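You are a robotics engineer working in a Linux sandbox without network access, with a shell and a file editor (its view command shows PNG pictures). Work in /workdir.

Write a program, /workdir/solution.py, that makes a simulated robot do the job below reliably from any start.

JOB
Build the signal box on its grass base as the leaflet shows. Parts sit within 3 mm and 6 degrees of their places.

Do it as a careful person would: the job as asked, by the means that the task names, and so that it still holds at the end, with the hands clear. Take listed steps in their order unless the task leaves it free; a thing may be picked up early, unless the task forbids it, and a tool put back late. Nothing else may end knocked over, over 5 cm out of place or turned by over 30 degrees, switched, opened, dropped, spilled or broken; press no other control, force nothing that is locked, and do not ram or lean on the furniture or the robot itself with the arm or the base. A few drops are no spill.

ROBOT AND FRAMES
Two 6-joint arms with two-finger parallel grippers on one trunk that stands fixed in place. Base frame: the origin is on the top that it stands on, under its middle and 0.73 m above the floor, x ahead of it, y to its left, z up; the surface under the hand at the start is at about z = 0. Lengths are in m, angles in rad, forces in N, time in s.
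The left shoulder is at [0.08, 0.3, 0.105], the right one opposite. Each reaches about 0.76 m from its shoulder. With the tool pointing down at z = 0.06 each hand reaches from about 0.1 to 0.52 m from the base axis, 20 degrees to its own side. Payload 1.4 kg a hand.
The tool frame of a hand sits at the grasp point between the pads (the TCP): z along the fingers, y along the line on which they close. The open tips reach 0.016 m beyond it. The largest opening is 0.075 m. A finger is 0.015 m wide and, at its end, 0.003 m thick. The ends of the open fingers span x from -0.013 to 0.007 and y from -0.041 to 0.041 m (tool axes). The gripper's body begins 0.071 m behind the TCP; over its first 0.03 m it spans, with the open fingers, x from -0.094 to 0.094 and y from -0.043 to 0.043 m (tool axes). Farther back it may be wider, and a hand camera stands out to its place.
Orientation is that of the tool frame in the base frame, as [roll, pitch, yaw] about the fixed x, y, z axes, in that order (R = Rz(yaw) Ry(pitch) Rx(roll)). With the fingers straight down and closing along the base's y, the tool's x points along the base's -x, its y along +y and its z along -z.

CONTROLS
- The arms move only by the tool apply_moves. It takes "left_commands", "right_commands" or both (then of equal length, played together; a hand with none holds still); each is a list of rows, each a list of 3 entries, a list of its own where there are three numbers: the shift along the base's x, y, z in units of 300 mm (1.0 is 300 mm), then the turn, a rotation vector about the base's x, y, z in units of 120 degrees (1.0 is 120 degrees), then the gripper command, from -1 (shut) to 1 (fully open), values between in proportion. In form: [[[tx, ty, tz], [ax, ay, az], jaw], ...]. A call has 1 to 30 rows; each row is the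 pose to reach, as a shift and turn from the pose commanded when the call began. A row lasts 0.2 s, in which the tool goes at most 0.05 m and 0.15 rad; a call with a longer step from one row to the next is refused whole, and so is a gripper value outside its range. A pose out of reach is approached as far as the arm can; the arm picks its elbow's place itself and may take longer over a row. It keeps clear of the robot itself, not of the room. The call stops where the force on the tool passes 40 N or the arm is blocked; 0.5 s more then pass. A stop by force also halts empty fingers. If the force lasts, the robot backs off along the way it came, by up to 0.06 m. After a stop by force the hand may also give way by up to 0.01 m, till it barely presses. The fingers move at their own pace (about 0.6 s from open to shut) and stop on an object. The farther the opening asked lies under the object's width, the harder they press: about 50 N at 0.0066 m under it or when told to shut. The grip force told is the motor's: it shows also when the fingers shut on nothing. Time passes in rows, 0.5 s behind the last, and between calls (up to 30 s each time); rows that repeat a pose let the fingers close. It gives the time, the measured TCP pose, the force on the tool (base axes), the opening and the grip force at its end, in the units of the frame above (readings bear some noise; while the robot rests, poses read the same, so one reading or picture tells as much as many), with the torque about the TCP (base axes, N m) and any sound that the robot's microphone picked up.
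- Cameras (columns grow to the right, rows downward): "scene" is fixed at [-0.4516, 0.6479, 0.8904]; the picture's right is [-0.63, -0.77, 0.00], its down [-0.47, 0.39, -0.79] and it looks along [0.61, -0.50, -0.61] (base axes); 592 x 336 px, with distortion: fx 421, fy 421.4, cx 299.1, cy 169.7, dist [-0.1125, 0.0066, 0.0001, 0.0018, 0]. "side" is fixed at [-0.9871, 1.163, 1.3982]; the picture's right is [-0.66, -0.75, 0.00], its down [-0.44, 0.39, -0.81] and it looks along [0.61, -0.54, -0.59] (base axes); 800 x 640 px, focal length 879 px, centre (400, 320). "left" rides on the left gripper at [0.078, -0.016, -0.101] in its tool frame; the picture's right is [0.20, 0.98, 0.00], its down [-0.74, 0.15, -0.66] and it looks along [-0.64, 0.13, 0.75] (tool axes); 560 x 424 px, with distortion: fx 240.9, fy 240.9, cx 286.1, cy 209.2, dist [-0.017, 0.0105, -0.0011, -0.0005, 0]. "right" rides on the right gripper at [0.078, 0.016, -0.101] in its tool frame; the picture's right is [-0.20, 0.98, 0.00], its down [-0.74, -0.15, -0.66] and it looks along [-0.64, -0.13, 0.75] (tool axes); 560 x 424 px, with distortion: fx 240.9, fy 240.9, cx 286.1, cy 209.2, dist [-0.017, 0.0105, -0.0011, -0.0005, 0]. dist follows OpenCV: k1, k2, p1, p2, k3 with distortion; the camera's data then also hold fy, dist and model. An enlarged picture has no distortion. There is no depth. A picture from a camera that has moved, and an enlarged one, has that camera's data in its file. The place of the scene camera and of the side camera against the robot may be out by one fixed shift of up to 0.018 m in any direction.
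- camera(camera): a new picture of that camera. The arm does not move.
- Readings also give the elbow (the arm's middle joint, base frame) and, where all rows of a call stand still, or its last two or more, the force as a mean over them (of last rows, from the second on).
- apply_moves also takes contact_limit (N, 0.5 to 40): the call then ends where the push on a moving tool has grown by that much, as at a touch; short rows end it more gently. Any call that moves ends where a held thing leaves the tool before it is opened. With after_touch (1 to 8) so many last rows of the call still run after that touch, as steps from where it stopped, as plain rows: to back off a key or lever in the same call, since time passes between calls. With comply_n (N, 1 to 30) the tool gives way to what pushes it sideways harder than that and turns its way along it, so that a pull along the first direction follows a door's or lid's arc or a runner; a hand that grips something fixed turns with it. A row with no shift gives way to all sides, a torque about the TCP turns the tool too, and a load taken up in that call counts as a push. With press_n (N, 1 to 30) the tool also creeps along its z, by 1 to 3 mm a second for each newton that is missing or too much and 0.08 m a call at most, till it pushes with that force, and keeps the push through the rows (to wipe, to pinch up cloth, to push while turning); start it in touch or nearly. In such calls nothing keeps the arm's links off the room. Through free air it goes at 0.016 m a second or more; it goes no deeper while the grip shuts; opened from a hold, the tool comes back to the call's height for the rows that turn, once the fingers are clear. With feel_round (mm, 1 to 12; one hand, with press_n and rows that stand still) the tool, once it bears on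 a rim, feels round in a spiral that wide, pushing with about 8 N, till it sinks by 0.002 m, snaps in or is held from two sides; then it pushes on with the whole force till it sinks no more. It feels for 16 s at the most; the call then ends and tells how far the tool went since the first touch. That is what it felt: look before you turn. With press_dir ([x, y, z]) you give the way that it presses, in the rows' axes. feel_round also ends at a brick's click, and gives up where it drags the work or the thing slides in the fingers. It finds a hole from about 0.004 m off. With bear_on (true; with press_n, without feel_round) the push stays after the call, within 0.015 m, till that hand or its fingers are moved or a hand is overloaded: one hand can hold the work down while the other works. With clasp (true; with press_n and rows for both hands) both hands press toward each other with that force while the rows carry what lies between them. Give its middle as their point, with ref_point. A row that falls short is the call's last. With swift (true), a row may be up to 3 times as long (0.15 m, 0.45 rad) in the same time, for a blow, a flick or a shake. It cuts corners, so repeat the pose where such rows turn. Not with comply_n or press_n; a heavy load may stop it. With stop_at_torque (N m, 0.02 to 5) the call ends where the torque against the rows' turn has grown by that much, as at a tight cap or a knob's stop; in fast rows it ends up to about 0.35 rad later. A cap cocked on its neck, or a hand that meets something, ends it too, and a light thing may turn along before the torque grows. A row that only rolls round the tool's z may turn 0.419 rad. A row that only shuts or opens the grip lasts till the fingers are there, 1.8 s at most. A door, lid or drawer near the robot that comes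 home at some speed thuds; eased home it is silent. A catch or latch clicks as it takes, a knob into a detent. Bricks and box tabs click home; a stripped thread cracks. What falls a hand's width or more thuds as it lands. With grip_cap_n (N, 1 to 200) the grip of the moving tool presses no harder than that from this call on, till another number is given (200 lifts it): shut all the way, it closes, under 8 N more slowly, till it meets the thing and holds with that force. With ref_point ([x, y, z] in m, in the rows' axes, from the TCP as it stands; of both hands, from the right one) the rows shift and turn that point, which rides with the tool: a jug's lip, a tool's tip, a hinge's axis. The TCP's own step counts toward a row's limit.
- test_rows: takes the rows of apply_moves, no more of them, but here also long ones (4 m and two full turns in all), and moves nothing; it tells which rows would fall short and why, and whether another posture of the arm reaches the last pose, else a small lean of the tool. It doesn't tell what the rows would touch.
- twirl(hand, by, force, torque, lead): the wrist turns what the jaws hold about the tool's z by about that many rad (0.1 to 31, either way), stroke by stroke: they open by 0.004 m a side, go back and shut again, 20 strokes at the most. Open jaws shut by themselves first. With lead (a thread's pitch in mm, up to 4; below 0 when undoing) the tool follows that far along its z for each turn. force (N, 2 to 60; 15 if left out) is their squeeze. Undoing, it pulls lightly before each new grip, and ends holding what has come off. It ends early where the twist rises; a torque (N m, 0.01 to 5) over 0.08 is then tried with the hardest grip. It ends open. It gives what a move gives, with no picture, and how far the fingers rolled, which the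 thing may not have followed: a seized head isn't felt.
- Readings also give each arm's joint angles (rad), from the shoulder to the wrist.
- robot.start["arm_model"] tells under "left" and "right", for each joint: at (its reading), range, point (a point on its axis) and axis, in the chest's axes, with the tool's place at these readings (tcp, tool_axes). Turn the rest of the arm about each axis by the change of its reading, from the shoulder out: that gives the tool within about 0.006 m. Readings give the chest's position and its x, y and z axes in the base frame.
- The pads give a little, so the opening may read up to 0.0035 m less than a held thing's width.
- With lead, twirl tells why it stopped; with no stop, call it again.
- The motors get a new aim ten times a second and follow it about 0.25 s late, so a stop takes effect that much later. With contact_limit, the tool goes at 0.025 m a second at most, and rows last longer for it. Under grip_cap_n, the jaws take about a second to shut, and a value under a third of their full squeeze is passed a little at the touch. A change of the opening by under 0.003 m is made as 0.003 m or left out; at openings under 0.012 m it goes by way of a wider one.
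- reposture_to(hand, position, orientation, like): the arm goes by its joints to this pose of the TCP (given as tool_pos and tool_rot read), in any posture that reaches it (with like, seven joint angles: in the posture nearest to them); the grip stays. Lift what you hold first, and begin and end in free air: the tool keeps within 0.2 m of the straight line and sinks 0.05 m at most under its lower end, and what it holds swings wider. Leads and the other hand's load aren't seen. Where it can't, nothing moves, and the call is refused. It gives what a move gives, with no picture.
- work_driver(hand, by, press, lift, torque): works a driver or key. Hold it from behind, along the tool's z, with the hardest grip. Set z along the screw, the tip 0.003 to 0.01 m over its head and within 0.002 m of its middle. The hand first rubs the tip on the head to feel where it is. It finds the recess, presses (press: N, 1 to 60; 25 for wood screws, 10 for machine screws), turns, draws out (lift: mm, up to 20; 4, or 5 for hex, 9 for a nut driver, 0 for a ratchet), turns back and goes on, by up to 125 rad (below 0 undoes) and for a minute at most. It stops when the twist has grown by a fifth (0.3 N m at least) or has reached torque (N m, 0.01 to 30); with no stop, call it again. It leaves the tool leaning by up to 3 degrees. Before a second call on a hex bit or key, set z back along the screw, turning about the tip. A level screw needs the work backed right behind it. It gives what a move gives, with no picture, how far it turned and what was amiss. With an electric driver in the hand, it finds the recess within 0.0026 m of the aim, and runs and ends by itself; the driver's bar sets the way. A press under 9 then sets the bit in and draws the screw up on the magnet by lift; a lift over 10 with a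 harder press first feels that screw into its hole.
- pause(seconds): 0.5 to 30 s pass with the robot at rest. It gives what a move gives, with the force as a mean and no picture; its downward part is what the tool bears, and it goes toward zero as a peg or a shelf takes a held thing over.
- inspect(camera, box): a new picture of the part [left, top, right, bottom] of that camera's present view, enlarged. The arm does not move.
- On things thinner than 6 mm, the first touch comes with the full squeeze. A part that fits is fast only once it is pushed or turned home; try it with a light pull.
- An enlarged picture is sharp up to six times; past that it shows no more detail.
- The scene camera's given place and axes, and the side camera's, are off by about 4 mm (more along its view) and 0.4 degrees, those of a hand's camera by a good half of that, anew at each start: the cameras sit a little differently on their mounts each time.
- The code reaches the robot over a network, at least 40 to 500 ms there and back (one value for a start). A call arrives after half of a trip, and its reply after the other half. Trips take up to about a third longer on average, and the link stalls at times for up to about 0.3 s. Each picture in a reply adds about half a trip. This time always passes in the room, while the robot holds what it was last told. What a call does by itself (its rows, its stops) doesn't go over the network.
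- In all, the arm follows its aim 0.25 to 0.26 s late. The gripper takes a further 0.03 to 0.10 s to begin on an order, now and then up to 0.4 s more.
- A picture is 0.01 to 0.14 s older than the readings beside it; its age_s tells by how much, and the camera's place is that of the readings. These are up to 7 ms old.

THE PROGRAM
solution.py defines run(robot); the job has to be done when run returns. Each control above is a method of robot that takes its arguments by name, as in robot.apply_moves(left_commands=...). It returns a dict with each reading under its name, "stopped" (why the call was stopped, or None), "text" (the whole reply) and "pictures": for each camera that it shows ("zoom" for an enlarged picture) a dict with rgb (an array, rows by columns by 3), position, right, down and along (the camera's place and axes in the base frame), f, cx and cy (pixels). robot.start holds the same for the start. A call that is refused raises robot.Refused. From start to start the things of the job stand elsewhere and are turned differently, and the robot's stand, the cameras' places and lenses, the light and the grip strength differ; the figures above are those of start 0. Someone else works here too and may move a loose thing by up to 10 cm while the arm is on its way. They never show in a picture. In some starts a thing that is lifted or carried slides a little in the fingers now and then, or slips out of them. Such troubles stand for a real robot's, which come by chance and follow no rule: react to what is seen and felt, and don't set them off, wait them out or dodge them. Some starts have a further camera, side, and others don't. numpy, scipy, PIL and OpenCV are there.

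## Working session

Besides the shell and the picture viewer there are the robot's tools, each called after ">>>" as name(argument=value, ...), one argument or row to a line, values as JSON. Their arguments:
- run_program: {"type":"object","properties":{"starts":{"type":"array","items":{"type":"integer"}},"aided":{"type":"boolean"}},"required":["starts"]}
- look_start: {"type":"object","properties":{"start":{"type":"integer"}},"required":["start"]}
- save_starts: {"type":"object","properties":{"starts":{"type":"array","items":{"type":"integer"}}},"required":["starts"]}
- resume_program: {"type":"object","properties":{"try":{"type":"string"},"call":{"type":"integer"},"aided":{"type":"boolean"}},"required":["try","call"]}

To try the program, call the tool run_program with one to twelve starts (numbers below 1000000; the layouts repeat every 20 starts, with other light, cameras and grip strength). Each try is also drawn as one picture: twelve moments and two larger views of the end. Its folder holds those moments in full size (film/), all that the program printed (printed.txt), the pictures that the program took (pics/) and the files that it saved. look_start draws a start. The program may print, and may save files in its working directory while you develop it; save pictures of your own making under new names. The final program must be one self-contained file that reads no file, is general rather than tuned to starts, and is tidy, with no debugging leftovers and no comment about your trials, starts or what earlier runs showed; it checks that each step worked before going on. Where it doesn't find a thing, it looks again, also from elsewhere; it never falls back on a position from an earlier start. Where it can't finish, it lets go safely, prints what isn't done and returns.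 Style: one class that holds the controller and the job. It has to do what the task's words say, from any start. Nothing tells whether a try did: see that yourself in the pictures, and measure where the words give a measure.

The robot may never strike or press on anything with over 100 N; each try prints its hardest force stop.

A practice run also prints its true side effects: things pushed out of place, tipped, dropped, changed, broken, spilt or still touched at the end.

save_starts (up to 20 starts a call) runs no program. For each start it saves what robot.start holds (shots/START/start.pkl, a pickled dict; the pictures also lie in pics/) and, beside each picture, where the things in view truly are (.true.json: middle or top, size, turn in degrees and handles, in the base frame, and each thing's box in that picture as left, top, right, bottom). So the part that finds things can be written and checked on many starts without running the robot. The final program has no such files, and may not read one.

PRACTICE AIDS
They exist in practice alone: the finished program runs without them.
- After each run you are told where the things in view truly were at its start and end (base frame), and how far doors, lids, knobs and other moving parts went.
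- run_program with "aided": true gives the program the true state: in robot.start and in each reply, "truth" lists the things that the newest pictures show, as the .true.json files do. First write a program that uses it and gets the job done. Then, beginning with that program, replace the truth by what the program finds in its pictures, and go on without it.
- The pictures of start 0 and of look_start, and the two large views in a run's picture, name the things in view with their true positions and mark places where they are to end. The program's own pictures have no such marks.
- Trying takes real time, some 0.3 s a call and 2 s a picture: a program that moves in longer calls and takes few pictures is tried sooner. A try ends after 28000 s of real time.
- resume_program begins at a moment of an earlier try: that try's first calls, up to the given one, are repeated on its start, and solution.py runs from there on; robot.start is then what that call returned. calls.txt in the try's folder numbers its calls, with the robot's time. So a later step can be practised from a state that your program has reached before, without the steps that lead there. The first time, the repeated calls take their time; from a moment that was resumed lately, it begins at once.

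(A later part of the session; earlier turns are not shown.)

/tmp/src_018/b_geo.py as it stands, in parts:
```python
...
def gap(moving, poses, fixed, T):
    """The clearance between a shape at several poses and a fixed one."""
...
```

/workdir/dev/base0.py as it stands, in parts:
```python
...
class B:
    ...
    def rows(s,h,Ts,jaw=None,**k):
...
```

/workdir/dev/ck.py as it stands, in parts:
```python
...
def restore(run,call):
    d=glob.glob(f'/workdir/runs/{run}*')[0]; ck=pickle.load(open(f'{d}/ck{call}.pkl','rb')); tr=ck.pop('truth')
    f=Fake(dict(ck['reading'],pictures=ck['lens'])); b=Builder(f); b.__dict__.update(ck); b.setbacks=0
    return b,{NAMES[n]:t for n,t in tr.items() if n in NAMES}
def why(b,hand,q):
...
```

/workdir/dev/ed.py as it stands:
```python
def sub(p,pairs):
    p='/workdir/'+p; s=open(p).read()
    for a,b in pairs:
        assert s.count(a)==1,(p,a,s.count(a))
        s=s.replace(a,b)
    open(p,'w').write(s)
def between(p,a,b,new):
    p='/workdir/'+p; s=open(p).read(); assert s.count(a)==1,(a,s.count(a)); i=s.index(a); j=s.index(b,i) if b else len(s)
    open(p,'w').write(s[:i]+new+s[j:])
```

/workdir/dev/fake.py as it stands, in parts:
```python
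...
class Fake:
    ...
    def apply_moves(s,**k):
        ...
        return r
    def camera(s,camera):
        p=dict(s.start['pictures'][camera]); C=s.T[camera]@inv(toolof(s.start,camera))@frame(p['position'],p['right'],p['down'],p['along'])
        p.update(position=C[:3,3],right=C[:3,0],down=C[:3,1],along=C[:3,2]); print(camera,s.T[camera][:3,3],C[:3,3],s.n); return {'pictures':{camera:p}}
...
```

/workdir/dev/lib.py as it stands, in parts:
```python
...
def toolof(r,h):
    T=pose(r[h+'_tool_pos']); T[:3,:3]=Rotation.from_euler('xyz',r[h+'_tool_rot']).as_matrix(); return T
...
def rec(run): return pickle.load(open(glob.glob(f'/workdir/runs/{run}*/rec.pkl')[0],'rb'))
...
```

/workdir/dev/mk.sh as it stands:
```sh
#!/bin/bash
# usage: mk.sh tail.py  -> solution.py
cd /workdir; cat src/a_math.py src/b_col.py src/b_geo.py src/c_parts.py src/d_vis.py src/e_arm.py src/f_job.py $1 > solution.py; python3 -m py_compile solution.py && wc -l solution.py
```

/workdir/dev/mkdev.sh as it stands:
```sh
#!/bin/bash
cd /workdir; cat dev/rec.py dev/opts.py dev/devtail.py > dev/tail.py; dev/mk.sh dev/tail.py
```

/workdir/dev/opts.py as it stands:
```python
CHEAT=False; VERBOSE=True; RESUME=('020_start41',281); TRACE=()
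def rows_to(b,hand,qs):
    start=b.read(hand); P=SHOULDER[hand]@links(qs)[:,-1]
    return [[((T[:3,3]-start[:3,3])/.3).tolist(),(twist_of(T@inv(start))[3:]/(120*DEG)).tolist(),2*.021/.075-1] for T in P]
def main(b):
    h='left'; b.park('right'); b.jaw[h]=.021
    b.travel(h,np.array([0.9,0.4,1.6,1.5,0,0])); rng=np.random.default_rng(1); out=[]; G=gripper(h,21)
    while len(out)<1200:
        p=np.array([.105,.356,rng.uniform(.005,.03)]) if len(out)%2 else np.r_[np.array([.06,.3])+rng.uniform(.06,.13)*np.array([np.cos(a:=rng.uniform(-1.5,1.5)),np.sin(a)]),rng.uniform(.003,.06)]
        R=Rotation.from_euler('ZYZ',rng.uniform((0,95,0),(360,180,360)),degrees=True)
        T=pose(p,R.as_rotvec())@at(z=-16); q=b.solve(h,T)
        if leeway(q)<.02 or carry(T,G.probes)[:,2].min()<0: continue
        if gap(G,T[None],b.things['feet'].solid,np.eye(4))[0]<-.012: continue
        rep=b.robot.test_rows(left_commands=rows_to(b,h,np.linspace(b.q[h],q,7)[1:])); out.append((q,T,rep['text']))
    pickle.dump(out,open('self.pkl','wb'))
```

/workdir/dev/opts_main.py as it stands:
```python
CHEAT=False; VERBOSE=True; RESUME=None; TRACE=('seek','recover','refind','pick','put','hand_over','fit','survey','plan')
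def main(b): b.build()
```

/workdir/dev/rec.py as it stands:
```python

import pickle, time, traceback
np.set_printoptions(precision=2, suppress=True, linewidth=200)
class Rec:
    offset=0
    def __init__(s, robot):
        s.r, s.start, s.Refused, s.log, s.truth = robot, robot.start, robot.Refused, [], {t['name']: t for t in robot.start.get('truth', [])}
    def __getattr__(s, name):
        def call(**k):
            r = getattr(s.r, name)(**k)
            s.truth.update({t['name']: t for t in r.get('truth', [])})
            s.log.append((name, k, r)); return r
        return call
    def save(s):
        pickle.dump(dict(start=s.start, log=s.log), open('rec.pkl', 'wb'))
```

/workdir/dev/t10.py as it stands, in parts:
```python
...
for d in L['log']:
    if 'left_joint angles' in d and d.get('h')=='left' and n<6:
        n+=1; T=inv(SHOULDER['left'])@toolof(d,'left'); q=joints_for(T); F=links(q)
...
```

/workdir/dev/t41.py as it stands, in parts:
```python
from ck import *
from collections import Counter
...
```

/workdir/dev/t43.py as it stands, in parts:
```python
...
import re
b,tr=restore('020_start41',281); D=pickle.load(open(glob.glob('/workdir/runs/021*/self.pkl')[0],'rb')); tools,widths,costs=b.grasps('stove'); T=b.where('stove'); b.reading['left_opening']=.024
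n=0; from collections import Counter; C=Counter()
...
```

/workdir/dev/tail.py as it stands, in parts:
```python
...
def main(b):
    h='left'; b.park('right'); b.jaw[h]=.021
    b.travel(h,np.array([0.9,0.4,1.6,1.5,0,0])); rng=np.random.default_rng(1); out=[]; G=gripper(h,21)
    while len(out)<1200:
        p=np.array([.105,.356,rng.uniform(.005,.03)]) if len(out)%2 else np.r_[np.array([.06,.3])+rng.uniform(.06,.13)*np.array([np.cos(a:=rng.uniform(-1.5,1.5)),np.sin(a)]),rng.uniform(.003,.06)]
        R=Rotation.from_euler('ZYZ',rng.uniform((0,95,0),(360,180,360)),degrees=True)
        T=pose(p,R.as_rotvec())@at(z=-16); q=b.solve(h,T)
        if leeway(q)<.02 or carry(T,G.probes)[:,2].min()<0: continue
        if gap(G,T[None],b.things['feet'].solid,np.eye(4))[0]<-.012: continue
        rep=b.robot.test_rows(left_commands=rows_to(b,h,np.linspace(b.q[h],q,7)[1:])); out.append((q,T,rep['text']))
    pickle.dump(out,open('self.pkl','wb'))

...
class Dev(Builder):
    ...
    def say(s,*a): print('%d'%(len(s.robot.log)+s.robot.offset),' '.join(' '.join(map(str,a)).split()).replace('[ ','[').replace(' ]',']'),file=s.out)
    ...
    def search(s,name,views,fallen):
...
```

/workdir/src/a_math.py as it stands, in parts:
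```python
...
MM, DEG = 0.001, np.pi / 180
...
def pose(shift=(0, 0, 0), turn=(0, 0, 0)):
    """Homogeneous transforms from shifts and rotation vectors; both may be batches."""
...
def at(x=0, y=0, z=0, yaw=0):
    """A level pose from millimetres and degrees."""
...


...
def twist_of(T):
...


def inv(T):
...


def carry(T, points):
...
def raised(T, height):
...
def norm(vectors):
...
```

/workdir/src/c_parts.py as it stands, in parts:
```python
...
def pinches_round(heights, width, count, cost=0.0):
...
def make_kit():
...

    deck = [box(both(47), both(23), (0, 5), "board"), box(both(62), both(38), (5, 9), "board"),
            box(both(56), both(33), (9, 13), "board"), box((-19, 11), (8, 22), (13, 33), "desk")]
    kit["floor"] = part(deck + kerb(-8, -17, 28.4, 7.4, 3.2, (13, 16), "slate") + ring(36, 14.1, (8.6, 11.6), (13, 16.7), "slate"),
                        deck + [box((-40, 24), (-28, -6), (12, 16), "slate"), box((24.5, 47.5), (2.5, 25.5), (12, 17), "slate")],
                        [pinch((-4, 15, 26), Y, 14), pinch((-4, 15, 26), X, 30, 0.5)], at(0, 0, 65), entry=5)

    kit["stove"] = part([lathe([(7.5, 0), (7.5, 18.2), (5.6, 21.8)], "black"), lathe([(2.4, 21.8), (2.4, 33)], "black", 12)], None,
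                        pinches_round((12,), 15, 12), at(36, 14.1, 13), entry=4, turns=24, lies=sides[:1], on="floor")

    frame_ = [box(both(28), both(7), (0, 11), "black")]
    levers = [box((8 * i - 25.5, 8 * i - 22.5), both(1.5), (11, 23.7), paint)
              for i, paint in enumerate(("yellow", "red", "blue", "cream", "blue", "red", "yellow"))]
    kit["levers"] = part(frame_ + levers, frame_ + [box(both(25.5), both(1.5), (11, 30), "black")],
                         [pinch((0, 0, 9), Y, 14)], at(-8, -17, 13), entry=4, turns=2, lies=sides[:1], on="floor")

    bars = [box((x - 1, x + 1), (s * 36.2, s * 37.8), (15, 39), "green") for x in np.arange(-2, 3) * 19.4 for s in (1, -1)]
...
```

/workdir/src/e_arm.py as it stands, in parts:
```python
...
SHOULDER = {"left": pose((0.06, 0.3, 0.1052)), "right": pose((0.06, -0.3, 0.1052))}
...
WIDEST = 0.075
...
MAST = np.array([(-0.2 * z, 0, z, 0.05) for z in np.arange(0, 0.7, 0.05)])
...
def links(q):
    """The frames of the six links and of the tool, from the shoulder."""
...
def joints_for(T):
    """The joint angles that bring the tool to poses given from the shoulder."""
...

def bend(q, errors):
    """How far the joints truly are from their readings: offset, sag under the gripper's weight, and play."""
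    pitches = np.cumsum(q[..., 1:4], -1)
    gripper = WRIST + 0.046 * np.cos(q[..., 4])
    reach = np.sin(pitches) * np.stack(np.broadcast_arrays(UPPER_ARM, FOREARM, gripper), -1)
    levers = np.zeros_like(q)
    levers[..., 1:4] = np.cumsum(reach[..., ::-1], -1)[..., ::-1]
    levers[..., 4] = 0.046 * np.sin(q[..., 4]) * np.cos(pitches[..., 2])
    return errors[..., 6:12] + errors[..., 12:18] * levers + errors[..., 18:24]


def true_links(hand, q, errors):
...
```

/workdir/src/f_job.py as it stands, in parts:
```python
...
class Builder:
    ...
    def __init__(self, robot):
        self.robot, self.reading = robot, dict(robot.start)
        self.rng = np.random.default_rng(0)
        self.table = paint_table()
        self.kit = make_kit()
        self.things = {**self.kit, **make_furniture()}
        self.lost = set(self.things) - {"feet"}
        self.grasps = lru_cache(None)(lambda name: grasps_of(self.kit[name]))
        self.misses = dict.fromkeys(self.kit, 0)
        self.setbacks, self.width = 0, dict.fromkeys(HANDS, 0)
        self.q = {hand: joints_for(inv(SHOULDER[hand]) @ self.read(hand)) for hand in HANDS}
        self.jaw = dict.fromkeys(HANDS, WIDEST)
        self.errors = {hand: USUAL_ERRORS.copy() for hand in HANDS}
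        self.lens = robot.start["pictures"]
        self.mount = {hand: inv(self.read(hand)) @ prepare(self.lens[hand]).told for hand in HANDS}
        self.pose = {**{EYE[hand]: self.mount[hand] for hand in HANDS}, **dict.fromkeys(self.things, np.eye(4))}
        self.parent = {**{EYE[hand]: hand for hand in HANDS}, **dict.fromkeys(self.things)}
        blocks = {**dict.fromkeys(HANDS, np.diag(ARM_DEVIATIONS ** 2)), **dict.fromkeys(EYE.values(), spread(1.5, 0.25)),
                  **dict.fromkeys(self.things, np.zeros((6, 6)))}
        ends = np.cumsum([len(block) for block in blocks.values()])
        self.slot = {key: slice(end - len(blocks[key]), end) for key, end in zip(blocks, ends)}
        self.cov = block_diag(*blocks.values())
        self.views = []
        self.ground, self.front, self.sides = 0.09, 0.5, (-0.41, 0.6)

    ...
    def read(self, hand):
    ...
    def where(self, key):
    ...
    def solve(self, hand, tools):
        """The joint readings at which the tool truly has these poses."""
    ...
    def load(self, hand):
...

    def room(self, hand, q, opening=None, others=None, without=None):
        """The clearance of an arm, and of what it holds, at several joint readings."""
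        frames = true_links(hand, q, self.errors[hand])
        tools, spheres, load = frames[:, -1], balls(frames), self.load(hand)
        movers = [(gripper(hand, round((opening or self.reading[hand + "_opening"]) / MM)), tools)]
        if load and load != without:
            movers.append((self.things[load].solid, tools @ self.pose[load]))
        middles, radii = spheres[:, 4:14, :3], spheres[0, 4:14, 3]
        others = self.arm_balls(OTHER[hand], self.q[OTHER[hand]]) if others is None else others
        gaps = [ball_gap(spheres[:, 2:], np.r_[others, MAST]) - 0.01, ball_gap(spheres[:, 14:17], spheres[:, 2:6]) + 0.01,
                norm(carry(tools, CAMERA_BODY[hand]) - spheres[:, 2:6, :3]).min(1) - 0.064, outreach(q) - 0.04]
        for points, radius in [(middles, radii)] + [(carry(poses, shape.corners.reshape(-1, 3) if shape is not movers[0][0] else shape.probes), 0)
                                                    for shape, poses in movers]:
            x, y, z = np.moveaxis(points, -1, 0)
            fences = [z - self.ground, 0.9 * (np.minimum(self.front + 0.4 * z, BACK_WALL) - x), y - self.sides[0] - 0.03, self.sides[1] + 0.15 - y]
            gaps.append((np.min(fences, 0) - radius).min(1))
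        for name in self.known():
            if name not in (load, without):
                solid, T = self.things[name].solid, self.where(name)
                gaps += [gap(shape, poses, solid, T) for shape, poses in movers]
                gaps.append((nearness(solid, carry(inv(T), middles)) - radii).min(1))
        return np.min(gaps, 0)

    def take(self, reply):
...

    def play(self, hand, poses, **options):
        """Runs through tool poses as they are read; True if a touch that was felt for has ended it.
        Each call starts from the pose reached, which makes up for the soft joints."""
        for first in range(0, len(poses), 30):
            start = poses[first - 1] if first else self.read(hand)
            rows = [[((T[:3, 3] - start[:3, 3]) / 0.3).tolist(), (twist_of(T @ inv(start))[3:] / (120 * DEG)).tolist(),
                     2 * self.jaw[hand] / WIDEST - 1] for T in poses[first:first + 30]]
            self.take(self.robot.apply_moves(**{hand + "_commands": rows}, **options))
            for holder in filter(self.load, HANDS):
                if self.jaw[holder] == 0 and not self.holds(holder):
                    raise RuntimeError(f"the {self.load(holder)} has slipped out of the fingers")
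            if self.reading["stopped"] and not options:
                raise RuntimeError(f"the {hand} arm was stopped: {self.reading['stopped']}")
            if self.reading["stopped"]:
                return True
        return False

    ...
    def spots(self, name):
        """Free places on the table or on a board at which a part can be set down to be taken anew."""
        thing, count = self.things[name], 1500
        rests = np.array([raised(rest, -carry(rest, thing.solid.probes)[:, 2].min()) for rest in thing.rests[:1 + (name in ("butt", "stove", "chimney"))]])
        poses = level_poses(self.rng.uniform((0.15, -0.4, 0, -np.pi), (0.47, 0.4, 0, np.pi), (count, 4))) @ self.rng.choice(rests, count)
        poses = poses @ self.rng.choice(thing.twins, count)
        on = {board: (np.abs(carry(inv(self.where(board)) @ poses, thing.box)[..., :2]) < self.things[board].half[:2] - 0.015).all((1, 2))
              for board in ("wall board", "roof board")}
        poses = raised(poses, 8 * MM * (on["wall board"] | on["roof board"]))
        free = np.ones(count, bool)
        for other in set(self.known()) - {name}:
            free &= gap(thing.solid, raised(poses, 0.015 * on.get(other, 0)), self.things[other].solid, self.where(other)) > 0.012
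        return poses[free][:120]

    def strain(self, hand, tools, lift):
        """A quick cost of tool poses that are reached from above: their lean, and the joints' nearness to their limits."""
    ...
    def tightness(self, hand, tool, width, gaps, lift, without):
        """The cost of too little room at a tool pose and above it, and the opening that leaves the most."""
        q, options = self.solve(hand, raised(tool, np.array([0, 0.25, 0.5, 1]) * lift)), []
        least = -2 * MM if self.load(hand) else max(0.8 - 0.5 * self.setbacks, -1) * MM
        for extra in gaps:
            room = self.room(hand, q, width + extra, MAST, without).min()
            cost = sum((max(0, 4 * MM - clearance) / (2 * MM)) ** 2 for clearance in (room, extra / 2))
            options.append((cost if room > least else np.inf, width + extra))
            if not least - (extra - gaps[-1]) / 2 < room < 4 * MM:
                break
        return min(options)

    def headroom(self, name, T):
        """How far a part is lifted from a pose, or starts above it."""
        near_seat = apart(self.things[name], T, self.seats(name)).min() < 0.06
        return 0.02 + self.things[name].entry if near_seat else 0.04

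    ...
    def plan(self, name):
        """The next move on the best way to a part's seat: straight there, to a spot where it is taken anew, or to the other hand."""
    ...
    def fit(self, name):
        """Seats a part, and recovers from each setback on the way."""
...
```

View /workdir/shots/1/pics/000_scene.png

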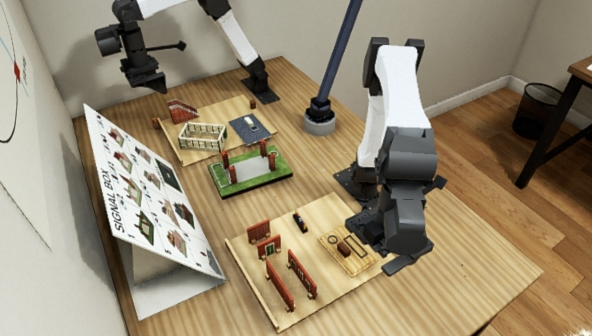

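```bash
cd /workdir/dev && cp opts_main.py opts.py && python3 - <<'E'
from ed import *
sub('src/c_parts.py',[('pinches_round((12,), 15, 12), at(36','pinches_round((12,), 15, 12) + pinches_round((27,), 4.8, 12, 6), at(36')])
E
cat lib.py | head -20; ./mkdev.sh; ls ../runs/020_start41/ck*; python3 t41.py 281 2>&1 | tail -30
python3 - <<'E' 2>&1 | tail
exec(open('t45.py').read().split('# parametric')[0])
for nm,v in (('feet',f),('cam',c),('self',s)): print(nm,np.percentile(v[ok],[0,1,5,20,50]).round(1))
E
```

```text
import pickle,sys,os,json,time,glob
SRC=[f for f in ('a_math','b_col','b_geo','c_parts','d_vis','e_arm','f_job') if os.path.exists(f'/workdir/src/{f}.py')]
for f in SRC: exec(compile(open(f'/workdir/src/{f}.py').read(),f'/workdir/src/{f}.py','exec'))
np.set_printoptions(precision=2,suppress=True,linewidth=200)
def toolof(r,h):
    T=pose(r[h+'_tool_pos']); T[:3,:3]=Rotation.from_euler('xyz',r[h+'_tool_rot']).as_matrix(); return T
def sheet(ims,cols,name='a'):
    ims=list(ims); ims+=[np.zeros_like(ims[0])]*(-len(ims)%cols)
    cv2.imwrite(f'/workdir/pics/{name}.png',np.vstack([np.hstack(ims[i:i+cols]) for i in range(0,len(ims),cols)])[...,::-1])
NAMES={'signal box base':'base','brick staircase':'stairs','window wall':'window wall','long plain wall':'long wall','door wall':'door wall','short plain wall':'short wall','cabin floor':'floor','lever frame':'levers','iron stove':'stove','glazed cabin':'cabin','slate roof':'roof','brick chimney':'chimney','water butt':'butt','signal box roof board':'rboard','signal box wall board':'wboard'}
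def rec(run): return pickle.load(open(glob.glob(f'/workdir/runs/{run}*/rec.pkl')[0],'rb'))
def true_of(t):
    """middle, yaw, tilt -> pose (upright things only are exact)"""
    T=pose(turn=(0,0,t['yaw']*DEG))@pose(turn=(t['tilt']*DEG,0,0)); T[:3,3]=np.array(t['centre'])-T[:3,2]*t['size'][2]/2
    return T@at(yaw=90) if 'board' in t['name'] else T
def truths(R):
    tr={}
    for r in [R['start']]+[r for n,k,r in R['log']]:
        for t in r.get('truth',[]):
            if t['name'] in NAMES: tr[NAMES[t['name']]]=t
1810 solution.py
../runs/020_start41/ck0.pkl
../runs/020_start41/ck102.pkl
../runs/020_start41/ck119.pkl
../runs/020_start41/ck129.pkl
../runs/020_start41/ck153.pkl
../runs/020_start41/ck164.pkl
../runs/020_start41/ck188.pkl
../runs/020_start41/ck198.pkl
../runs/020_start41/ck218.pkl
../runs/020_start41/ck230.pkl
../runs/020_start41/ck252.pkl
../runs/020_start41/ck263.pkl
../runs/020_start41/ck281.pkl
../runs/020_start41/ck283.pkl
../runs/020_start41/ck56.pkl
../runs/020_start41/ck66.pkl
../runs/020_start41/ck90.pkl
[0.1  0.36 0.  ]
left 0.04 557 5024
left 0.02 599 5024
left 0 604 5024
-2.3 0 cost 11.2 [-0.43 -0.43 -0.79] [0.84 0.19 2.07 1.55 0.01 0.  ] feet:-2 cam:3 stove:4
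-4.2 0 cost 11.2 [-0.3  -0.53 -0.79] [ 1.01  0.19  2.07  1.55 -0.04 -0.07] feet:-4 stove:4 cam:9
-4.9 0 cost 10.2 [-0.25 -0.44 -0.87] [ 1.    0.04  2.13  1.51 -0.04 -0.08] feet:-5 cam:1 stove:4
-5.1 0 cost 11.1 [-0.15 -0.59 -0.79] [ 1.18  0.17  2.09  1.54 -0.1  -0.14] feet:-5 stove:4 wall board:14
-5.7 0 cost 11.7 [ 0.5  -0.5  -0.71] [ 1.95  0.14  2.24  1.5  -0.31 -0.34] feet:-6 stove:4 gripground:13
-5.8 0 cost 10.2 [-0.13 -0.48 -0.87] [ 1.17  0.02  2.14  1.51 -0.09 -0.16] feet:-6 stove:4 cam:9
-5.9 0 cost 10.1 [ 0.   -0.5  -0.87] [ 1.33 -0.01  2.17  1.5  -0.13 -0.24] feet:-6 stove:4 wall board:15
-5.9 2 cost 11.1 [-0.53 -0.31 -0.79] [0.66 0.13 2.05 1.63 0.06 0.07] cam:-6 stove:9 feet:11
-6.0 2 cost 1.7 [ 0.16 -0.59 -0.79] [ 1.53  0.09  2.18  1.51 -0.2  -0.28] feet:-6 stove:3 wall board:14
-6.1 1 cost 2.3 [-0. -0. -1.] [ 1.14 -0.64  2.37  1.42 -0.01 -0.46] feet:-6 stove:3 self:12
right 0.04 6 5024
right 0.02 12 5024
right 0 15 5024
-28.0 2 cost 10.5 [-0.    0.79 -0.61] [1.48 0.9  0.78 0.52 0.13 0.02] other:-85 feet:-28 stove:8
-28.1 2 cost 10.5 [-0.21  0.76 -0.61] [ 1.43  0.95  0.68  0.6   0.38 -0.18] other:-67 feet:-28 stove:8
-28.3 1 cost 4.1 [-0.    0.71 -0.71] [1.48 1.08 0.45 0.79 0.12 0.01] other:-86 feet:-28 stove:3
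-28.4 2 cost 10.5 [ 0.2   0.77 -0.61] [ 1.54  0.91  0.75  0.55 -0.12  0.21] other:-102 feet:-28 stove:8
-28.4 1 cost 6.0 [ 0.18  0.68 -0.71] [ 1.53  1.08  0.43  0.82 -0.1   0.23] other:-102 feet:-28 mast:-3
-28.5 1 cost 4.8 [-0.    0.71 -0.71] [1.48 1.06 0.48 0.78 0.12 0.01] other:-87 feet:-28 stove:3
-12 104 0.01 | -8 177 0.10 | -4 312 0.11 | 0 120 0.25 | 4 63 0.48 | 8 48 0.77 | 12 35 0.69 | 16 45 0.80 | 20 29 0.93 | 24 32 1.00 | 28 20 1.00 | 32 10 1.00 | 36 15 1.00 | 
feet [-7.1 -5.5 -3.8  2.7 17. ]
cam [-8.2 -4.5  3.7 19.2 65.4]
self [10.4 17.3 23.4 29.9 39.2]
```

```bash
cd /workdir/dev && python3 - <<'E'
from ed import *
sub('src/f_job.py',[
('''    def room(self, hand, q, opening=None, others=None, without=None):
        """The clearance of an arm, and of what it holds, at several joint readings."""''',
'''    def room(self, hand, q, opening=None, others=None, without=None, daring=0):
        """The clearance of an arm, and of what it holds, at several joint readings; daring brings the hand nearer to the robot itself."""'''),
('spheres[:, 2:6, :3]).min(1) - 0.064, outreach','spheres[:, 2:6, :3]).min(1) - 0.064 + daring, outreach'),
('gaps += [gap(shape, poses, solid, T) for shape, poses in movers]','gaps += [gap(shape, poses, solid, T) + daring * (name == "feet") for shape, poses in movers]'),
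('''    def play(self, hand, poses, **options):''','''    def rows(self, hand, start, poses):
        return {hand + "_commands": [[((T[:3, 3] - start[:3, 3]) / 0.3).tolist(), (twist_of(T @ inv(start))[3:] / (120 * DEG)).tolist(),
                                      2 * self.jaw[hand] / WIDEST - 1] for T in poses]}

    def admitted(self, hand, q):
        """Asks the robot whether it would keep clear of itself at a joint reading."""
        way = SHOULDER[hand] @ links(np.linspace(self.q[hand], q, 7)[1:])[:, -1]
        return "no clear posture" not in self.robot.test_rows(**self.rows(hand, self.read(hand), way))["text"]

    def play(self, hand, poses, **options):'''),
('''            rows = [[((T[:3, 3] - start[:3, 3]) / 0.3).tolist(), (twist_of(T @ inv(start))[3:] / (120 * DEG)).tolist(),
                     2 * self.jaw[hand] / WIDEST - 1] for T in poses[first:first + 30]]
            self.take(self.robot.apply_moves(**{hand + "_commands": rows}, **options))
''','''            self.take(self.robot.apply_moves(**self.rows(hand, start, poses[first:first + 30]), **options))
'''),
('''        for extra in gaps:
            room = self.room(hand, q, width + extra, MAST, without).min()
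''','''        close = cramped(tool)
        for extra in gaps:
            room = self.room(hand, q, width + extra, MAST, without, 0.01 * close).min()
'''),
('''                break
        return min(options)
''','''                break
        cost, opening = min(options)
        barred = close and cost < np.inf and not all(self.admitted(hand, angles) for angles in q[[0, 2, 3]])
        return np.inf if barred else cost, opening
'''),
('''        free = np.ones(count, bool)
        for other in set''','''        free = ~cramped(poses)
        for other in set'''),
])
sub('src/e_arm.py',[('''def bend(q, errors):''','''def cramped(poses):
    """Which poses are so near an arm's foot that the hand may meet the robot itself."""
    return np.hypot(poses[..., 0, 3] - SHOULDER["left"][0, 3], np.abs(poses[..., 1, 3]) - SHOULDER["left"][1, 3]) < 0.14


def bend(q, errors):''')])
sub('dev/fake.py',[("    def camera(s,camera):","    def test_rows(s,**k): s.tests=getattr(s,'tests',0)+1; return {'text':''}\n    def camera(s,camera):")])
E
cat > opts.py <<'E'
CHEAT=False; VERBOSE=True; RESUME=('020_start41',281); TRACE=('seek','recover','refind','pick','put','hand_over','fit','survey','plan')
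def main(b):
    b.fit('stove'); b.say('tests',sum(n=='test_rows' for n,_,_ in b.robot.log))
E
./mkdev.sh
```

```text
1826 solution.py
```

>>> resume_program(
  try="runs/020_start41",
  call=281,
  aided=true,
)

```text
start 41: the program ran to its end; ended at 4437 s after 11384 calls; force stops 0; side effects: none; picture: runs/023_start41/film.png
truly, at the start (base frame, m): signal box base middle [0.282, 0.075, 0.035], turned -5.0 degrees; brick staircase middle [0.354, -0.253, 0.047], turned -90.0 degrees; window wall middle [0.339, 0.437, 0.035], turned -90.0 degrees; long plain wall middle [0.392, 0.437, 0.035], turned -90.0 degrees; door wall middle [0.364, 0.343, 0.035], turned 0.0 degrees; short plain wall middle [0.364, 0.293, 0.035], turned 0.0 degrees; cabin floor middle [0.212, 0.427, 0.025], turned -87.0 degrees; lever frame middle [0.262, 0.307, 0.023], turned -96.0 degrees; iron stove middle [0.105, 0.356, 0.017], turned 1.0 degrees; glazed cabin middle [0.346, -0.106, 0.03], turned 141.0 degrees; slate roof middle [0.202, -0.089, 0.028], turned 90.0 degrees; brick chimney middle [0.45, -0.269, 0.019], turned 180.0 degrees; water butt middle [0.138, -0.195, 0.021], turned 64.0 degrees; signal box roof board middle [0.284, -0.165, 0.013], turned -90.0 degrees; signal box wall board middle [0.284, 0.385, 0.013], turned -90.0 degrees; green plug middle [0.214, 0.854, 0.007], turned -90.0 degrees
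truly, at the end (base frame, m): signal box base middle [0.282, 0.075, 0.035], turned -5.0 degrees; brick staircase middle [0.36, 0.059, 0.055], turned -5.0 degrees; window wall middle [0.279, 0.044, 0.043], turned 174.0 degrees; long plain wall middle [0.285, 0.106, 0.043], turned 175.0 degrees; door wall middle [0.227, 0.081, 0.043], turned -96.0 degrees; short plain wall middle [0.337, 0.069, 0.043], turned -96.0 degrees; cabin floor middle [0.282, 0.075, 0.082], turned -5.0 degrees; lever frame middle [0.262, 0.307, 0.023], turned -96.0 degrees; iron stove middle [0.105, 0.356, 0.017], turned 1.0 degrees; glazed cabin middle [0.346, -0.106, 0.03], turned 141.0 degrees; slate roof middle [0.202, -0.089, 0.028], turned 90.0 degrees; brick chimney middle [0.45, -0.269, 0.019], turned 180.0 degrees; water butt middle [0.198, 0.061, 0.029], turned -90.0 degrees; signal box roof board middle [0.284, -0.165, 0.013], turned -90.0 degrees; signal box leaflet middle [0.565, 0.139, 0.133], turned -92.0 degrees; signal box wall board middle [0.284, 0.385, 0.013], turned -90.0 degrees
    try: return f(s,*a,**k)
  File "solution.py", line 1782, in plan
    t=time.process_time(); p=super().plan(name); G=s.where(name)@p.grasp
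  File "solution.py", line 1421, in plan
    raise RuntimeError(f"no way to take the {name} to its place")
RuntimeError: no way to take the stove to its place

cpu 287 BAD 5 [(353.3, 0, 0, 'stove'), (258.1, 89, 0, 'levers')] ['no way to take the stove to its place', 'no way to take the stove to its place', 'no way to take the stove to its place', 'no way to take the stove to its place', 'no way to take the stove to its place', 'no way to take the stove to its place']
```

```bash
cd /workdir/dev && python3 - <<'E' 2>&1 | tail -30
from lib import *
import re
from collections import Counter
R=rec('023_start41'); L=[(k,r) for n,k,r in R['log'] if n=='test_rows']
print(len(L),L[0][1].keys())
c=Counter(re.sub(r'\d\.\d+','#',r['text'])[:230] for k,r in L)
for k,v in c.most_common(8): print(v,k)
print(R['start']['left_joint angles'],R['start']['left_opening'],L[0][0]['left_commands'][-1])
E
```

```text
11381 dict_keys(['stopped', 'text', 'left hand would fall short', 'truth', 'pictures'])
11381 left hand would fall short: row 6 (row 6: the arm would meet the robot's body; short by # m and # rad; no clear posture reaches the last pose from here)
[0.67, 0.253, 0.0, 1.55, 1.349, 1.538, 0.597] 0.0232 [[-0.5578976526760548, 0.8865703969886215, -0.3388251347411185], [-0.034259950878681854, 0.05010205259772343, 0.79991883301536], -0.3866666666666666]
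```

```bash
cd /workdir/dev && python3 - <<'E' 2>&1 | tail -50
from ck import *
d=pickle.load(open('/workdir/runs/022_start41/self.pkl','rb'))
b,tr=restore('020_start41',281)
print(b.where('stove')[:3,3], b.errors['left'][:12].round(3))
for q,T,t in d[1::2]:
    if 'every' in t: print((carry(T,np.array([[0,0,.016]]))[0]*1000).round(),T[:3,2],T[:3,1],q,why(b,'left',q))
print('near ok')
for q,T,t in d[0::2]:
    p=carry(T,np.array([[0,0,.016]]))[0]
    if 'every' in t and norm(p[:2]-(.105,.356))<.02: print((p*1000).round(),T[:3,2],T[:3,1],q,why(b,'left',q))
print('turned')
n=0
for q,T,t in d[1::2]:
    if 'it does with' in t and n<12: n+=1; v=np.array(eval(t[t.index('by [')+3:t.index('] rad about')+1])); R=Rotation.from_rotvec(v).as_matrix()@T[:3,:3]; print((carry(T,np.array([[0,0,.016]]))[0]*1000).round(),T[:3,2],v,R[:,2],R[:,1])
E
```

```text
[105. 356.  27.] [-0.55 -0.45 -0.7 ] [-0.45  0.87 -0.2 ] [ 0.7   0.34  2.02  1.59 -0.01  0.27] wall board:-2 feet:1 cam:1
[105. 356.   9.] [-0.06 -0.44 -0.9 ] [ 0.06  0.89 -0.44] [ 0.93 -0.15  2.25  1.46 -0.23  1.02] stove:-2 feet:-0 gripground:2
[105. 356.  18.] [-0.78  0.25 -0.57] [-0.59  0.    0.81] [ 0.28  0.27  2.12  1.64  0.45 -1.41] feet:-3 stove:-2 wall board:5
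[105. 356.  15.] [-0.61  0.43 -0.66] [-0.44  0.51  0.74] [ 0.08  0.16  2.21  1.51  0.47 -0.94] feet:-3 stove:-2 wall board:0
[105. 356.   7.] [-0.3  -0.23 -0.93] [ 0.34  0.88 -0.33] [ 0.53 -0.17  2.29  1.42 -0.06  0.91] feet:-2 wall board:0 gripground:0
[105. 356.  19.] [-0.56  0.06 -0.83] [ 0.49  0.83 -0.28] [0.14 0.03 2.24 1.48 0.11 0.68] feet:-4 stove:3 wall board:5
[105. 356.  16.] [-0.7  -0.16 -0.69] [-0.5  -0.57  0.64] [ 0.68  0.12  2.13  1.67  0.3  -1.74] feet:-4 stove:-2 levers:-1
[105. 356.  14.] [-0.5  -0.15 -0.85] [-0.85  0.25  0.45] [ 0.73  0.02  2.18  1.47  0.2  -0.71] feet:-5 stove:-1 wall board:4
[105. 356.  20.] [-0.39 -0.65 -0.65] [ 0.35  0.55 -0.76] [ 0.79  0.27  2.05  1.68 -0.21  1.4 ] feet:-3 stove:-1 wall board:5
[105. 356.  14.] [-0.74 -0.33 -0.59] [ 0.63 -0.04 -0.78] [ 0.39  0.29  2.1   1.71 -0.05  1.82] feet:-3 stove:-2 gripground:1
[105. 356.  10.] [-0.43 -0.03 -0.9 ] [ 0.55  0.78 -0.29] [ 0.24 -0.13  2.3   1.44  0.05  0.86] feet:-5 wall board:1 stove:2
[105. 356.  29.] [-0.34 -0.75 -0.57] [ 0.17  0.55 -0.82] [ 0.88  0.36  1.99  1.74 -0.24  1.31] stove:-1 feet:3 wall board:10
[105. 356.  14.] [-0.7  -0.27 -0.66] [-0.51 -0.46  0.73] [ 0.76  0.22  2.09  1.66  0.27 -1.58] feet:-4 stove:-2 wall board:3
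[105. 356.  25.] [-0.28 -0.77 -0.57] [ 0.01  0.59 -0.81] [ 0.94  0.4   1.99  1.71 -0.25  1.18] wall board:-2 stove:-1 feet:2
[105. 356.  11.] [-0.11 -0.55 -0.83] [-0.03  0.83 -0.55] [ 0.96  0.03  2.18  1.5  -0.24  0.99] stove:-3 feet:2 gripground:2
[105. 356.  21.] [-0.74  0.18 -0.64] [-0.54  0.41  0.74] [ 0.32  0.26  2.11  1.58  0.39 -0.95] wall board:-1 feet:-0 stove:-0
[105. 356.  20.] [-0.48  0.04 -0.88] [ 0.37  0.91 -0.16] [ 0.2  -0.07  2.25  1.46  0.11  0.56] feet:-3 cam:-3 stove:3
[105. 356.  19.] [-0.51 -0.44 -0.74] [-0.71  0.7   0.06] [ 0.8   0.31  2.04  1.54  0.04 -0.07] feet:-5 wall board:-2 stove:3
[105. 356.  12.] [-0.68  0.25 -0.69] [-0.72 -0.41  0.56] [ 0.31  0.02  2.23  1.62  0.44 -1.79] feet:-4 stove:-2 gripground:1
[105. 356.  12.] [-0.54  0.35 -0.77] [-0.62  0.46  0.64] [ 0.19 -0.02  2.27  1.46  0.43 -0.92] feet:-5 stove:-3 wall board:1
[105. 356.  19.] [-0.77 -0.05 -0.63] [-0.59 -0.33  0.74] [ 0.56  0.22  2.09  1.68  0.35 -1.57] stove:-2 feet:-1 wall board:5
[105. 356.  24.] [-0.05 -0.7  -0.71] [-0.31  0.69 -0.65] [ 1.11  0.21  2.07  1.6  -0.29  0.88] feet:-3 stove:0 wall board:8
[105. 356.  12.] [-0.53  0.26 -0.81] [-0.73  0.35  0.59] [ 0.31 -0.08  2.26  1.46  0.4  -0.95] feet:-5 stove:-2 wall board:3
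[105. 356.  28.] [-0.51 -0.4  -0.77] [-0.08  0.91 -0.41] [ 0.62  0.2   2.08  1.58 -0.05  0.63] stove:2 feet:3 wall board:6
[105. 356.  20.] [-0.21 -0.39 -0.9 ] [ 0.22  0.88 -0.43] [ 0.74 -0.14  2.22  1.51 -0.16  1.01] feet:-2 stove:3 wall board:9
[105. 356.  11.] [-0.75 -0.03 -0.66] [ 0.66 -0.05 -0.75] [0.11 0.18 2.21 1.62 0.03 1.67] stove:-2 feet:-2 gripground:0
[105. 356.  11.] [-0.44 -0.43 -0.78] [-0.86  0.44  0.24] [ 0.9   0.25  2.09  1.49  0.06 -0.34] feet:-6 wall board:-1 gripground:1
[105. 356.  15.] [-0.75 -0.37 -0.55] [-0.24 -0.61  0.75] [ 0.8   0.34  2.04  1.75  0.25 -1.88] levers:-7 feet:-2 stove:-2
[105. 356.   7.] [-0.42 -0.18 -0.89] [-0.9  -0.05  0.44] [ 0.85 -0.08  2.23  1.44  0.19 -0.89] feet:-6 stove:-3 gripground:-0
near ok
[109. 339.  47.] [-0.49 -0.33 -0.81] [ 0.48  0.67 -0.57] [ 0.41 -0.04  2.12  1.7  -0.14  1.1 ] stove:6 feet:6 levers:20
[121. 358.  42.] [-0.57  0.28 -0.77] [-0.2   0.87  0.46] [ 0.14  0.07  2.11  1.57  0.34 -0.35] levers:4 cam:5 feet:13
[106. 339.  22.] [-0.66  0.27 -0.7 ] [-0.73  0.01  0.69] [ 0.2   0.04  2.2   1.63  0.38 -1.44] feet:-3 stove:3 wall board:10
[103. 359.  18.] [-0.56 -0.39 -0.73] [-0.56  0.83 -0.01] [0.72 0.32 2.05 1.53 0.05 0.07] feet:-5 wall board:-1 stove:2
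[101. 370.  59.] [-0.76 -0.09 -0.65] [ 0.27  0.86 -0.44] [0.32 0.24 2.04 1.73 0.13 0.71] wall board:14 feet:17 stove:17
[122. 352.  55.] [-0.26 -0.4  -0.88] [-0.1   0.91 -0.39] [ 0.69 -0.06  2.05  1.65 -0.16  0.65] cam:15 stove:17 feet:20
[123. 352.   9.] [-0.44  0.03 -0.9 ] [-0.85  0.32  0.42] [ 0.53 -0.08  2.22  1.42  0.23 -0.79] wall board:-3 stove:-1 gripground:1
turned
[105. 356.   9.] [ 0.19 -0.41 -0.89] [-0.1   0.45 -0.24] [-0.32 -0.49 -0.81] [-0.15  0.87 -0.46]
[105. 356.  14.] [-0.42  0.23 -0.88] [-0.45  0.07  0.24] [-0.47 -0.28 -0.83] [ 0.    0.95 -0.32]
[105. 356.  18.] [-0.52  0.22 -0.83] [-0.19  0.07  0.16] [-0.59 -0.03 -0.81] [ 0.23  0.95 -0.2 ]
[105. 356.  12.] [-0.39  0.63 -0.67] [-0.04  0.19  0.17] [-0.61  0.52 -0.6 ] [-0.07  0.71  0.7 ]
[105. 356.  29.] [-0.38 -0.69 -0.61] [ 0.12 -0.17  0.14] [-0.16 -0.65 -0.74] [ 0.35  0.66 -0.66]
[105. 356.   8.] [-0.57 -0.09 -0.82] [-0.21  0.05  0.14] [-0.58 -0.33 -0.74] [-0.59  0.8   0.1 ]
[105. 356.  14.] [-0.47 -0.25 -0.85] [-0.23  0.09  0.1 ] [-0.5  -0.48 -0.72] [-0.55  0.82 -0.17]
[105. 356.  12.] [-0.56  0.1  -0.82] [-0.33  0.31  0.26] [-0.75 -0.31 -0.58] [-0.29  0.95 -0.13]
[105. 356.  16.] [ 0.11 -0.28 -0.95] [-0.38  0.33 -0.16] [-0.25 -0.61 -0.75] [-0.02  0.78 -0.62]
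[105. 356.   9.] [-0.51 -0.21 -0.83] [-0.23 -0.02  0.14] [-0.45 -0.46 -0.77] [-0.28  0.89 -0.37]
[105. 356.  29.] [-0.79  0.12 -0.6 ] [-0.17 -0.45  0.17] [-0.44 -0.12 -0.89] [-0.81  0.47  0.34]
[105. 356.  12.] [-0.27 -0.38 -0.89] [-0.23 -0.07  0.1 ] [-0.16 -0.59 -0.79] [-0.44  0.76 -0.48]
```

```bash
cd /workdir/dev && python3 - <<'E' 2>&1 | tail -50
from ck import *
b,tr=restore('020_start41',281); h='left'; T=b.where('stove'); tools,widths,costs=b.grasps('stove')
W=T@tools; s=b.strain(h,W,.04); s0=b.strain(h,W,0)
for g in range(len(W)):
    z=W[g,:3,2]; az=np.degrees(np.arctan2(-z[1],-z[0]))
    if -0.8<z[2]<-0.6 and 25<az<65 and widths[g]<.01 and W[g,2,0]>0 and W[g,2,3]+16e-3*z[2]>.022:
        q=b.solve(h,raised(W[g],np.array([0,.04]))); b.reading['left_opening']=.0138
        print(z,round(az),'%.0f'%(carry(W[g],np.array([[0,0,.016]]))[0,2]*1000),'%.1f %.1f'%(s0[g],s[g]),q[0],why(b,h,q[0]),'|',why(b,h,q[1]))
E
```

```text
[-0.53 -0.31 -0.79] 30 28 1.2 2.9 [0.66 0.18 2.08 1.54 0.06 0.08] cam:-3 feet:0 stove:2 | cam:-3 feet:17 stove:27
[-0.61 -0.36 -0.71] 30 28 1.9 inf [0.66 0.32 2.03 1.59 0.07 0.06] cam:1 feet:1 stove:2 | cam:2 feet:17 stove:27
[-0.43 -0.43 -0.79] 45 28 1.2 3.0 [0.84 0.19 2.07 1.55 0.01 0.  ] feet:-1 stove:2 cam:3 | cam:3 feet:19 stove:27
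[-0.5  -0.5  -0.71] 45 28 1.9 inf [ 0.84  0.33  2.02  1.59  0.01 -0.  ] feet:-0 stove:2 wall board:5 | cam:8 feet:20 stove:27
[-0.3  -0.53 -0.79] 60 28 1.2 3.0 [ 1.01  0.19  2.07  1.55 -0.04 -0.07] feet:-2 stove:2 cam:9 | cam:10 feet:20 stove:27
[-0.35 -0.62 -0.71] 60 28 1.9 inf [ 1.01  0.33  2.02  1.59 -0.05 -0.06] feet:-2 stove:2 wall board:5 | cam:14 feet:20 stove:27
```

```bash
cd /workdir/dev && python3 - <<'E'
from ed import *
sub('src/f_job.py',[
('''        return 0.02 + self.things[name].entry if near_seat else 0.04''','''        return 0.02 + self.things[name].entry if near_seat else 0.02 if cramped(T) else 0.04'''),
('''    def admitted(self, hand, q):
        """Asks the robot whether it would keep clear of itself at a joint reading."""
        way = SHOULDER[hand] @ links(np.linspace(self.q[hand], q, 7)[1:])[:, -1]
        return "no clear posture" not in self.robot.test_rows(**self.rows(hand, self.read(hand), way))["text"]
''','''    def admitted(self, hand, q):
        """Asks the robot, once, whether it would keep clear of itself at a joint reading."""
        key = hand, *q.round(3)
        if key not in self.answers:
            way = SHOULDER[hand] @ links(np.linspace(self.q[hand], q, 7)[1:])[:, -1]
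            self.answers[key] = "no clear posture" not in self.robot.test_rows(**self.rows(hand, self.read(hand), way))["text"]
        return self.answers[key]
'''),
('''        self.views = []
        self.ground, self.front''','''        self.views, self.answers = [], {}
        self.ground, self.front'''),
])
E
cat > opts.py <<'E'
CHEAT=False; VERBOSE=True; RESUME=('020_start41',281); TRACE=('seek','recover','refind','pick','put','hand_over','fit','survey','plan')
def main(b):
    p=b.plan('stove'); b.say('tests',sum(n=='test_rows' for n,_,_ in b.robot.log))
    b.fit('stove'); b.say('tests',sum(n=='test_rows' for n,_,_ in b.robot.log))
E
./mkdev.sh
```

```text
1830 solution.py
```

>>> resume_program(
  try="runs/020_start41",
  call=281,
  aided=true,
)

```text
start 41: the program ran to its end; ended at 772 s after 109 calls; force stops 0; side effects: none; picture: runs/024_start41/film.png
truly, at the start (base frame, m): signal box base middle [0.282, 0.075, 0.035], turned -5.0 degrees; brick staircase middle [0.354, -0.253, 0.047], turned -90.0 degrees; window wall middle [0.339, 0.437, 0.035], turned -90.0 degrees; long plain wall middle [0.392, 0.437, 0.035], turned -90.0 degrees; door wall middle [0.364, 0.343, 0.035], turned 0.0 degrees; short plain wall middle [0.364, 0.293, 0.035], turned 0.0 degrees; cabin floor middle [0.212, 0.427, 0.025], turned -87.0 degrees; lever frame middle [0.262, 0.307, 0.023], turned -96.0 degrees; iron stove middle [0.105, 0.356, 0.017], turned 1.0 degrees; glazed cabin middle [0.346, -0.106, 0.03], turned 141.0 degrees; slate roof middle [0.202, -0.089, 0.028], turned 90.0 degrees; brick chimney middle [0.45, -0.269, 0.019], turned 180.0 degrees; water butt middle [0.138, -0.195, 0.021], turned 64.0 degrees; signal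 box roof board middle [0.284, -0.165, 0.013], turned -90.0 degrees; signal box wall board middle [0.284, 0.385, 0.013], turned -90.0 degrees; green plug middle [0.214, 0.854, 0.007], turned -90.0 degrees
truly, at the end (base frame, m): signal box base middle [0.282, 0.075, 0.035], turned -5.0 degrees; brick staircase middle [0.36, 0.059, 0.055], turned -5.0 degrees; window wall middle [0.279, 0.044, 0.043], turned 174.0 degrees; long plain wall middle [0.285, 0.106, 0.043], turned 175.0 degrees; door wall middle [0.227, 0.081, 0.043], turned -96.0 degrees; short plain wall middle [0.337, 0.069, 0.043], turned -96.0 degrees; cabin floor middle [0.282, 0.075, 0.082], turned -5.0 degrees; lever frame middle [0.262, 0.307, 0.023], turned -96.0 degrees; iron stove middle [0.105, 0.356, 0.017], turned 1.0 degrees; glazed cabin middle [0.346, -0.106, 0.03], turned 141.0 degrees; slate roof middle [0.202, -0.089, 0.028], turned 90.0 degrees; brick chimney middle [0.45, -0.269, 0.019], turned 180.0 degrees; water butt middle [0.198, 0.061, 0.029], turned -90.0 degrees; signal box roof board middle [0.284, -0.165, 0.013], turned -90.0 degrees; signal box leaflet middle [0.565, 0.139, 0.133], turned -92.0 degrees; signal box wall board middle [0.284, 0.385, 0.013], turned -90.0 degrees
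    try: return f(s,*a,**k)
  File "solution.py", line 1786, in plan
    t=time.process_time(); p=super().plan(name); G=s.where(name)@p.grasp
  File "solution.py", line 1424, in plan
    raise RuntimeError(f"no way to take the {name} to its place")
RuntimeError: no way to take the stove to its place

cpu 30 BAD 5 [(353.3, 0, 0, 'stove'), (258.1, 89, 0, 'levers')] ['no way to take the stove to its place']
```

```bash
cd /workdir; cut -c1-170 $(ls -d runs/* | tail -1)/log.txt | head -70
```

```text
281 > plan stove
389 !! no way to take the stove to its place
390 END BAD 5 [(353.3, 0, 0, 'stove'), (258.1, 89, 0, 'levers')]
```

```bash
cd /workdir/dev && python3 - <<'E' 2>&1 | tail -40
from ck import *
R=rec('024_start41'); b,tr=restore('020_start41',281); h='left'; S=toolof(R['start'],h)
import re
out=[]
for n,k,r in R['log']:
    if n=='test_rows' and 'left_commands' in k:
        row=k['left_commands'][-1]; T=pose(S[:3,3]+np.array(row[0])*.3); T[:3,:3]=Rotation.from_rotvec(np.array(row[1])*120*DEG).as_matrix()@S[:3,:3]
        q=joints_for(inv(SHOULDER[h])@T); TT=true_links(h,q,b.errors[h])[-1]
        m=re.search(r'short by ([\d.]+) m and ([\d.]+)',r['text'])
        out.append((float(m[1]) if m else 0,float(m[2]) if m else 0,(carry(TT,np.array([[0,0,.016]]))[0]*1000).round(),TT[:3,2],q))
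for o in sorted(out,key=lambda o:o[0])[:12]: print(*o)
print()
for o in out:
    if o[3][2]>-.75: print(*o)
d=pickle.load(open('/workdir/runs/022_start41/self.pkl','rb'))
print(d[0][2]); print(b.errors[h].round(4)); 
E
```

```text
0.006 0.017 [103. 356.  13.] [-0.43 -0.43 -0.79] [0.84 0.23 2.09 1.48 0.01 0.  ]
0.009 0.052 [103. 354.  11.] [-0.3  -0.53 -0.79] [ 1.01  0.23  2.11  1.47 -0.04 -0.07]
0.009 0.052 [104. 355.  13.] [-0.3  -0.53 -0.79] [ 1.01  0.23  2.1   1.48 -0.04 -0.07]
0.009 0.052 [104. 355.  28.] [-0.18 -0.68 -0.71] [ 1.19  0.31  2.03  1.58 -0.11 -0.12]
0.009 0.035 [103. 356.  28.] [-0.61 -0.36 -0.71] [0.66 0.32 2.03 1.59 0.07 0.06]
0.01 0.052 [104. 355.  28.] [-0.3  -0.53 -0.79] [ 1.01  0.19  2.07  1.55 -0.04 -0.07]
0.01 0.052 [104. 355.  28.] [-0.35 -0.62 -0.71] [ 1.01  0.33  2.02  1.59 -0.05 -0.06]
0.011 0.052 [103. 354.  10.] [-0.25 -0.44 -0.87] [ 1.    0.08  2.17  1.43 -0.04 -0.08]
0.011 0.035 [102. 354.  11.] [-0.43 -0.43 -0.79] [0.84 0.23 2.11 1.47 0.01 0.  ]
0.011 0.052 [104. 355.  13.] [-0.25 -0.44 -0.87] [ 1.    0.08  2.16  1.44 -0.04 -0.08]
0.011 0.052 [104. 355.  28.] [-0.25 -0.44 -0.87] [ 1.    0.04  2.13  1.51 -0.04 -0.08]
0.011 0.07 [104. 355.  28.] [-0.15 -0.59 -0.79] [ 1.18  0.17  2.09  1.54 -0.1  -0.14]

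0.022 0.262 [105. 355.  28.] [ 0.36 -0.61 -0.71] [ 1.75  0.2   2.17  1.52 -0.26 -0.29]
0.017 0.157 [105. 355.  28.] [ 0.19 -0.68 -0.71] [ 1.56  0.25  2.11  1.55 -0.22 -0.24]
0.013 0.105 [104. 355.  28.] [ 0.   -0.71 -0.71] [ 1.37  0.29  2.07  1.57 -0.16 -0.18]
0.012 0.035 [103. 356.  28.] [-0.68 -0.19 -0.71] [0.48 0.3  2.06 1.57 0.12 0.12]
0.009 0.052 [104. 355.  28.] [-0.18 -0.68 -0.71] [ 1.19  0.31  2.03  1.58 -0.11 -0.12]
0.009 0.035 [103. 356.  28.] [-0.61 -0.36 -0.71] [0.66 0.32 2.03 1.59 0.07 0.06]
0.01 0.052 [104. 355.  28.] [-0.35 -0.62 -0.71] [ 1.01  0.33  2.02  1.59 -0.05 -0.06]
0.011 0.052 [103. 356.  28.] [-0.5  -0.5  -0.71] [ 0.84  0.33  2.02  1.59  0.01 -0.  ]
0.028 0.401 [105. 356.  28.] [ 0.5  -0.5  -0.71] [ 1.95  0.14  2.24  1.5  -0.31 -0.34]
every row is in reach
[-0.   -0.    0.   -0.   -0.02 -0.   -0.01  0.01  0.   -0.01  0.03  0.02  0.    0.02 -0.    0.06  0.07  0.    0.    0.    0.   -0.    0.   -0.  ]
```

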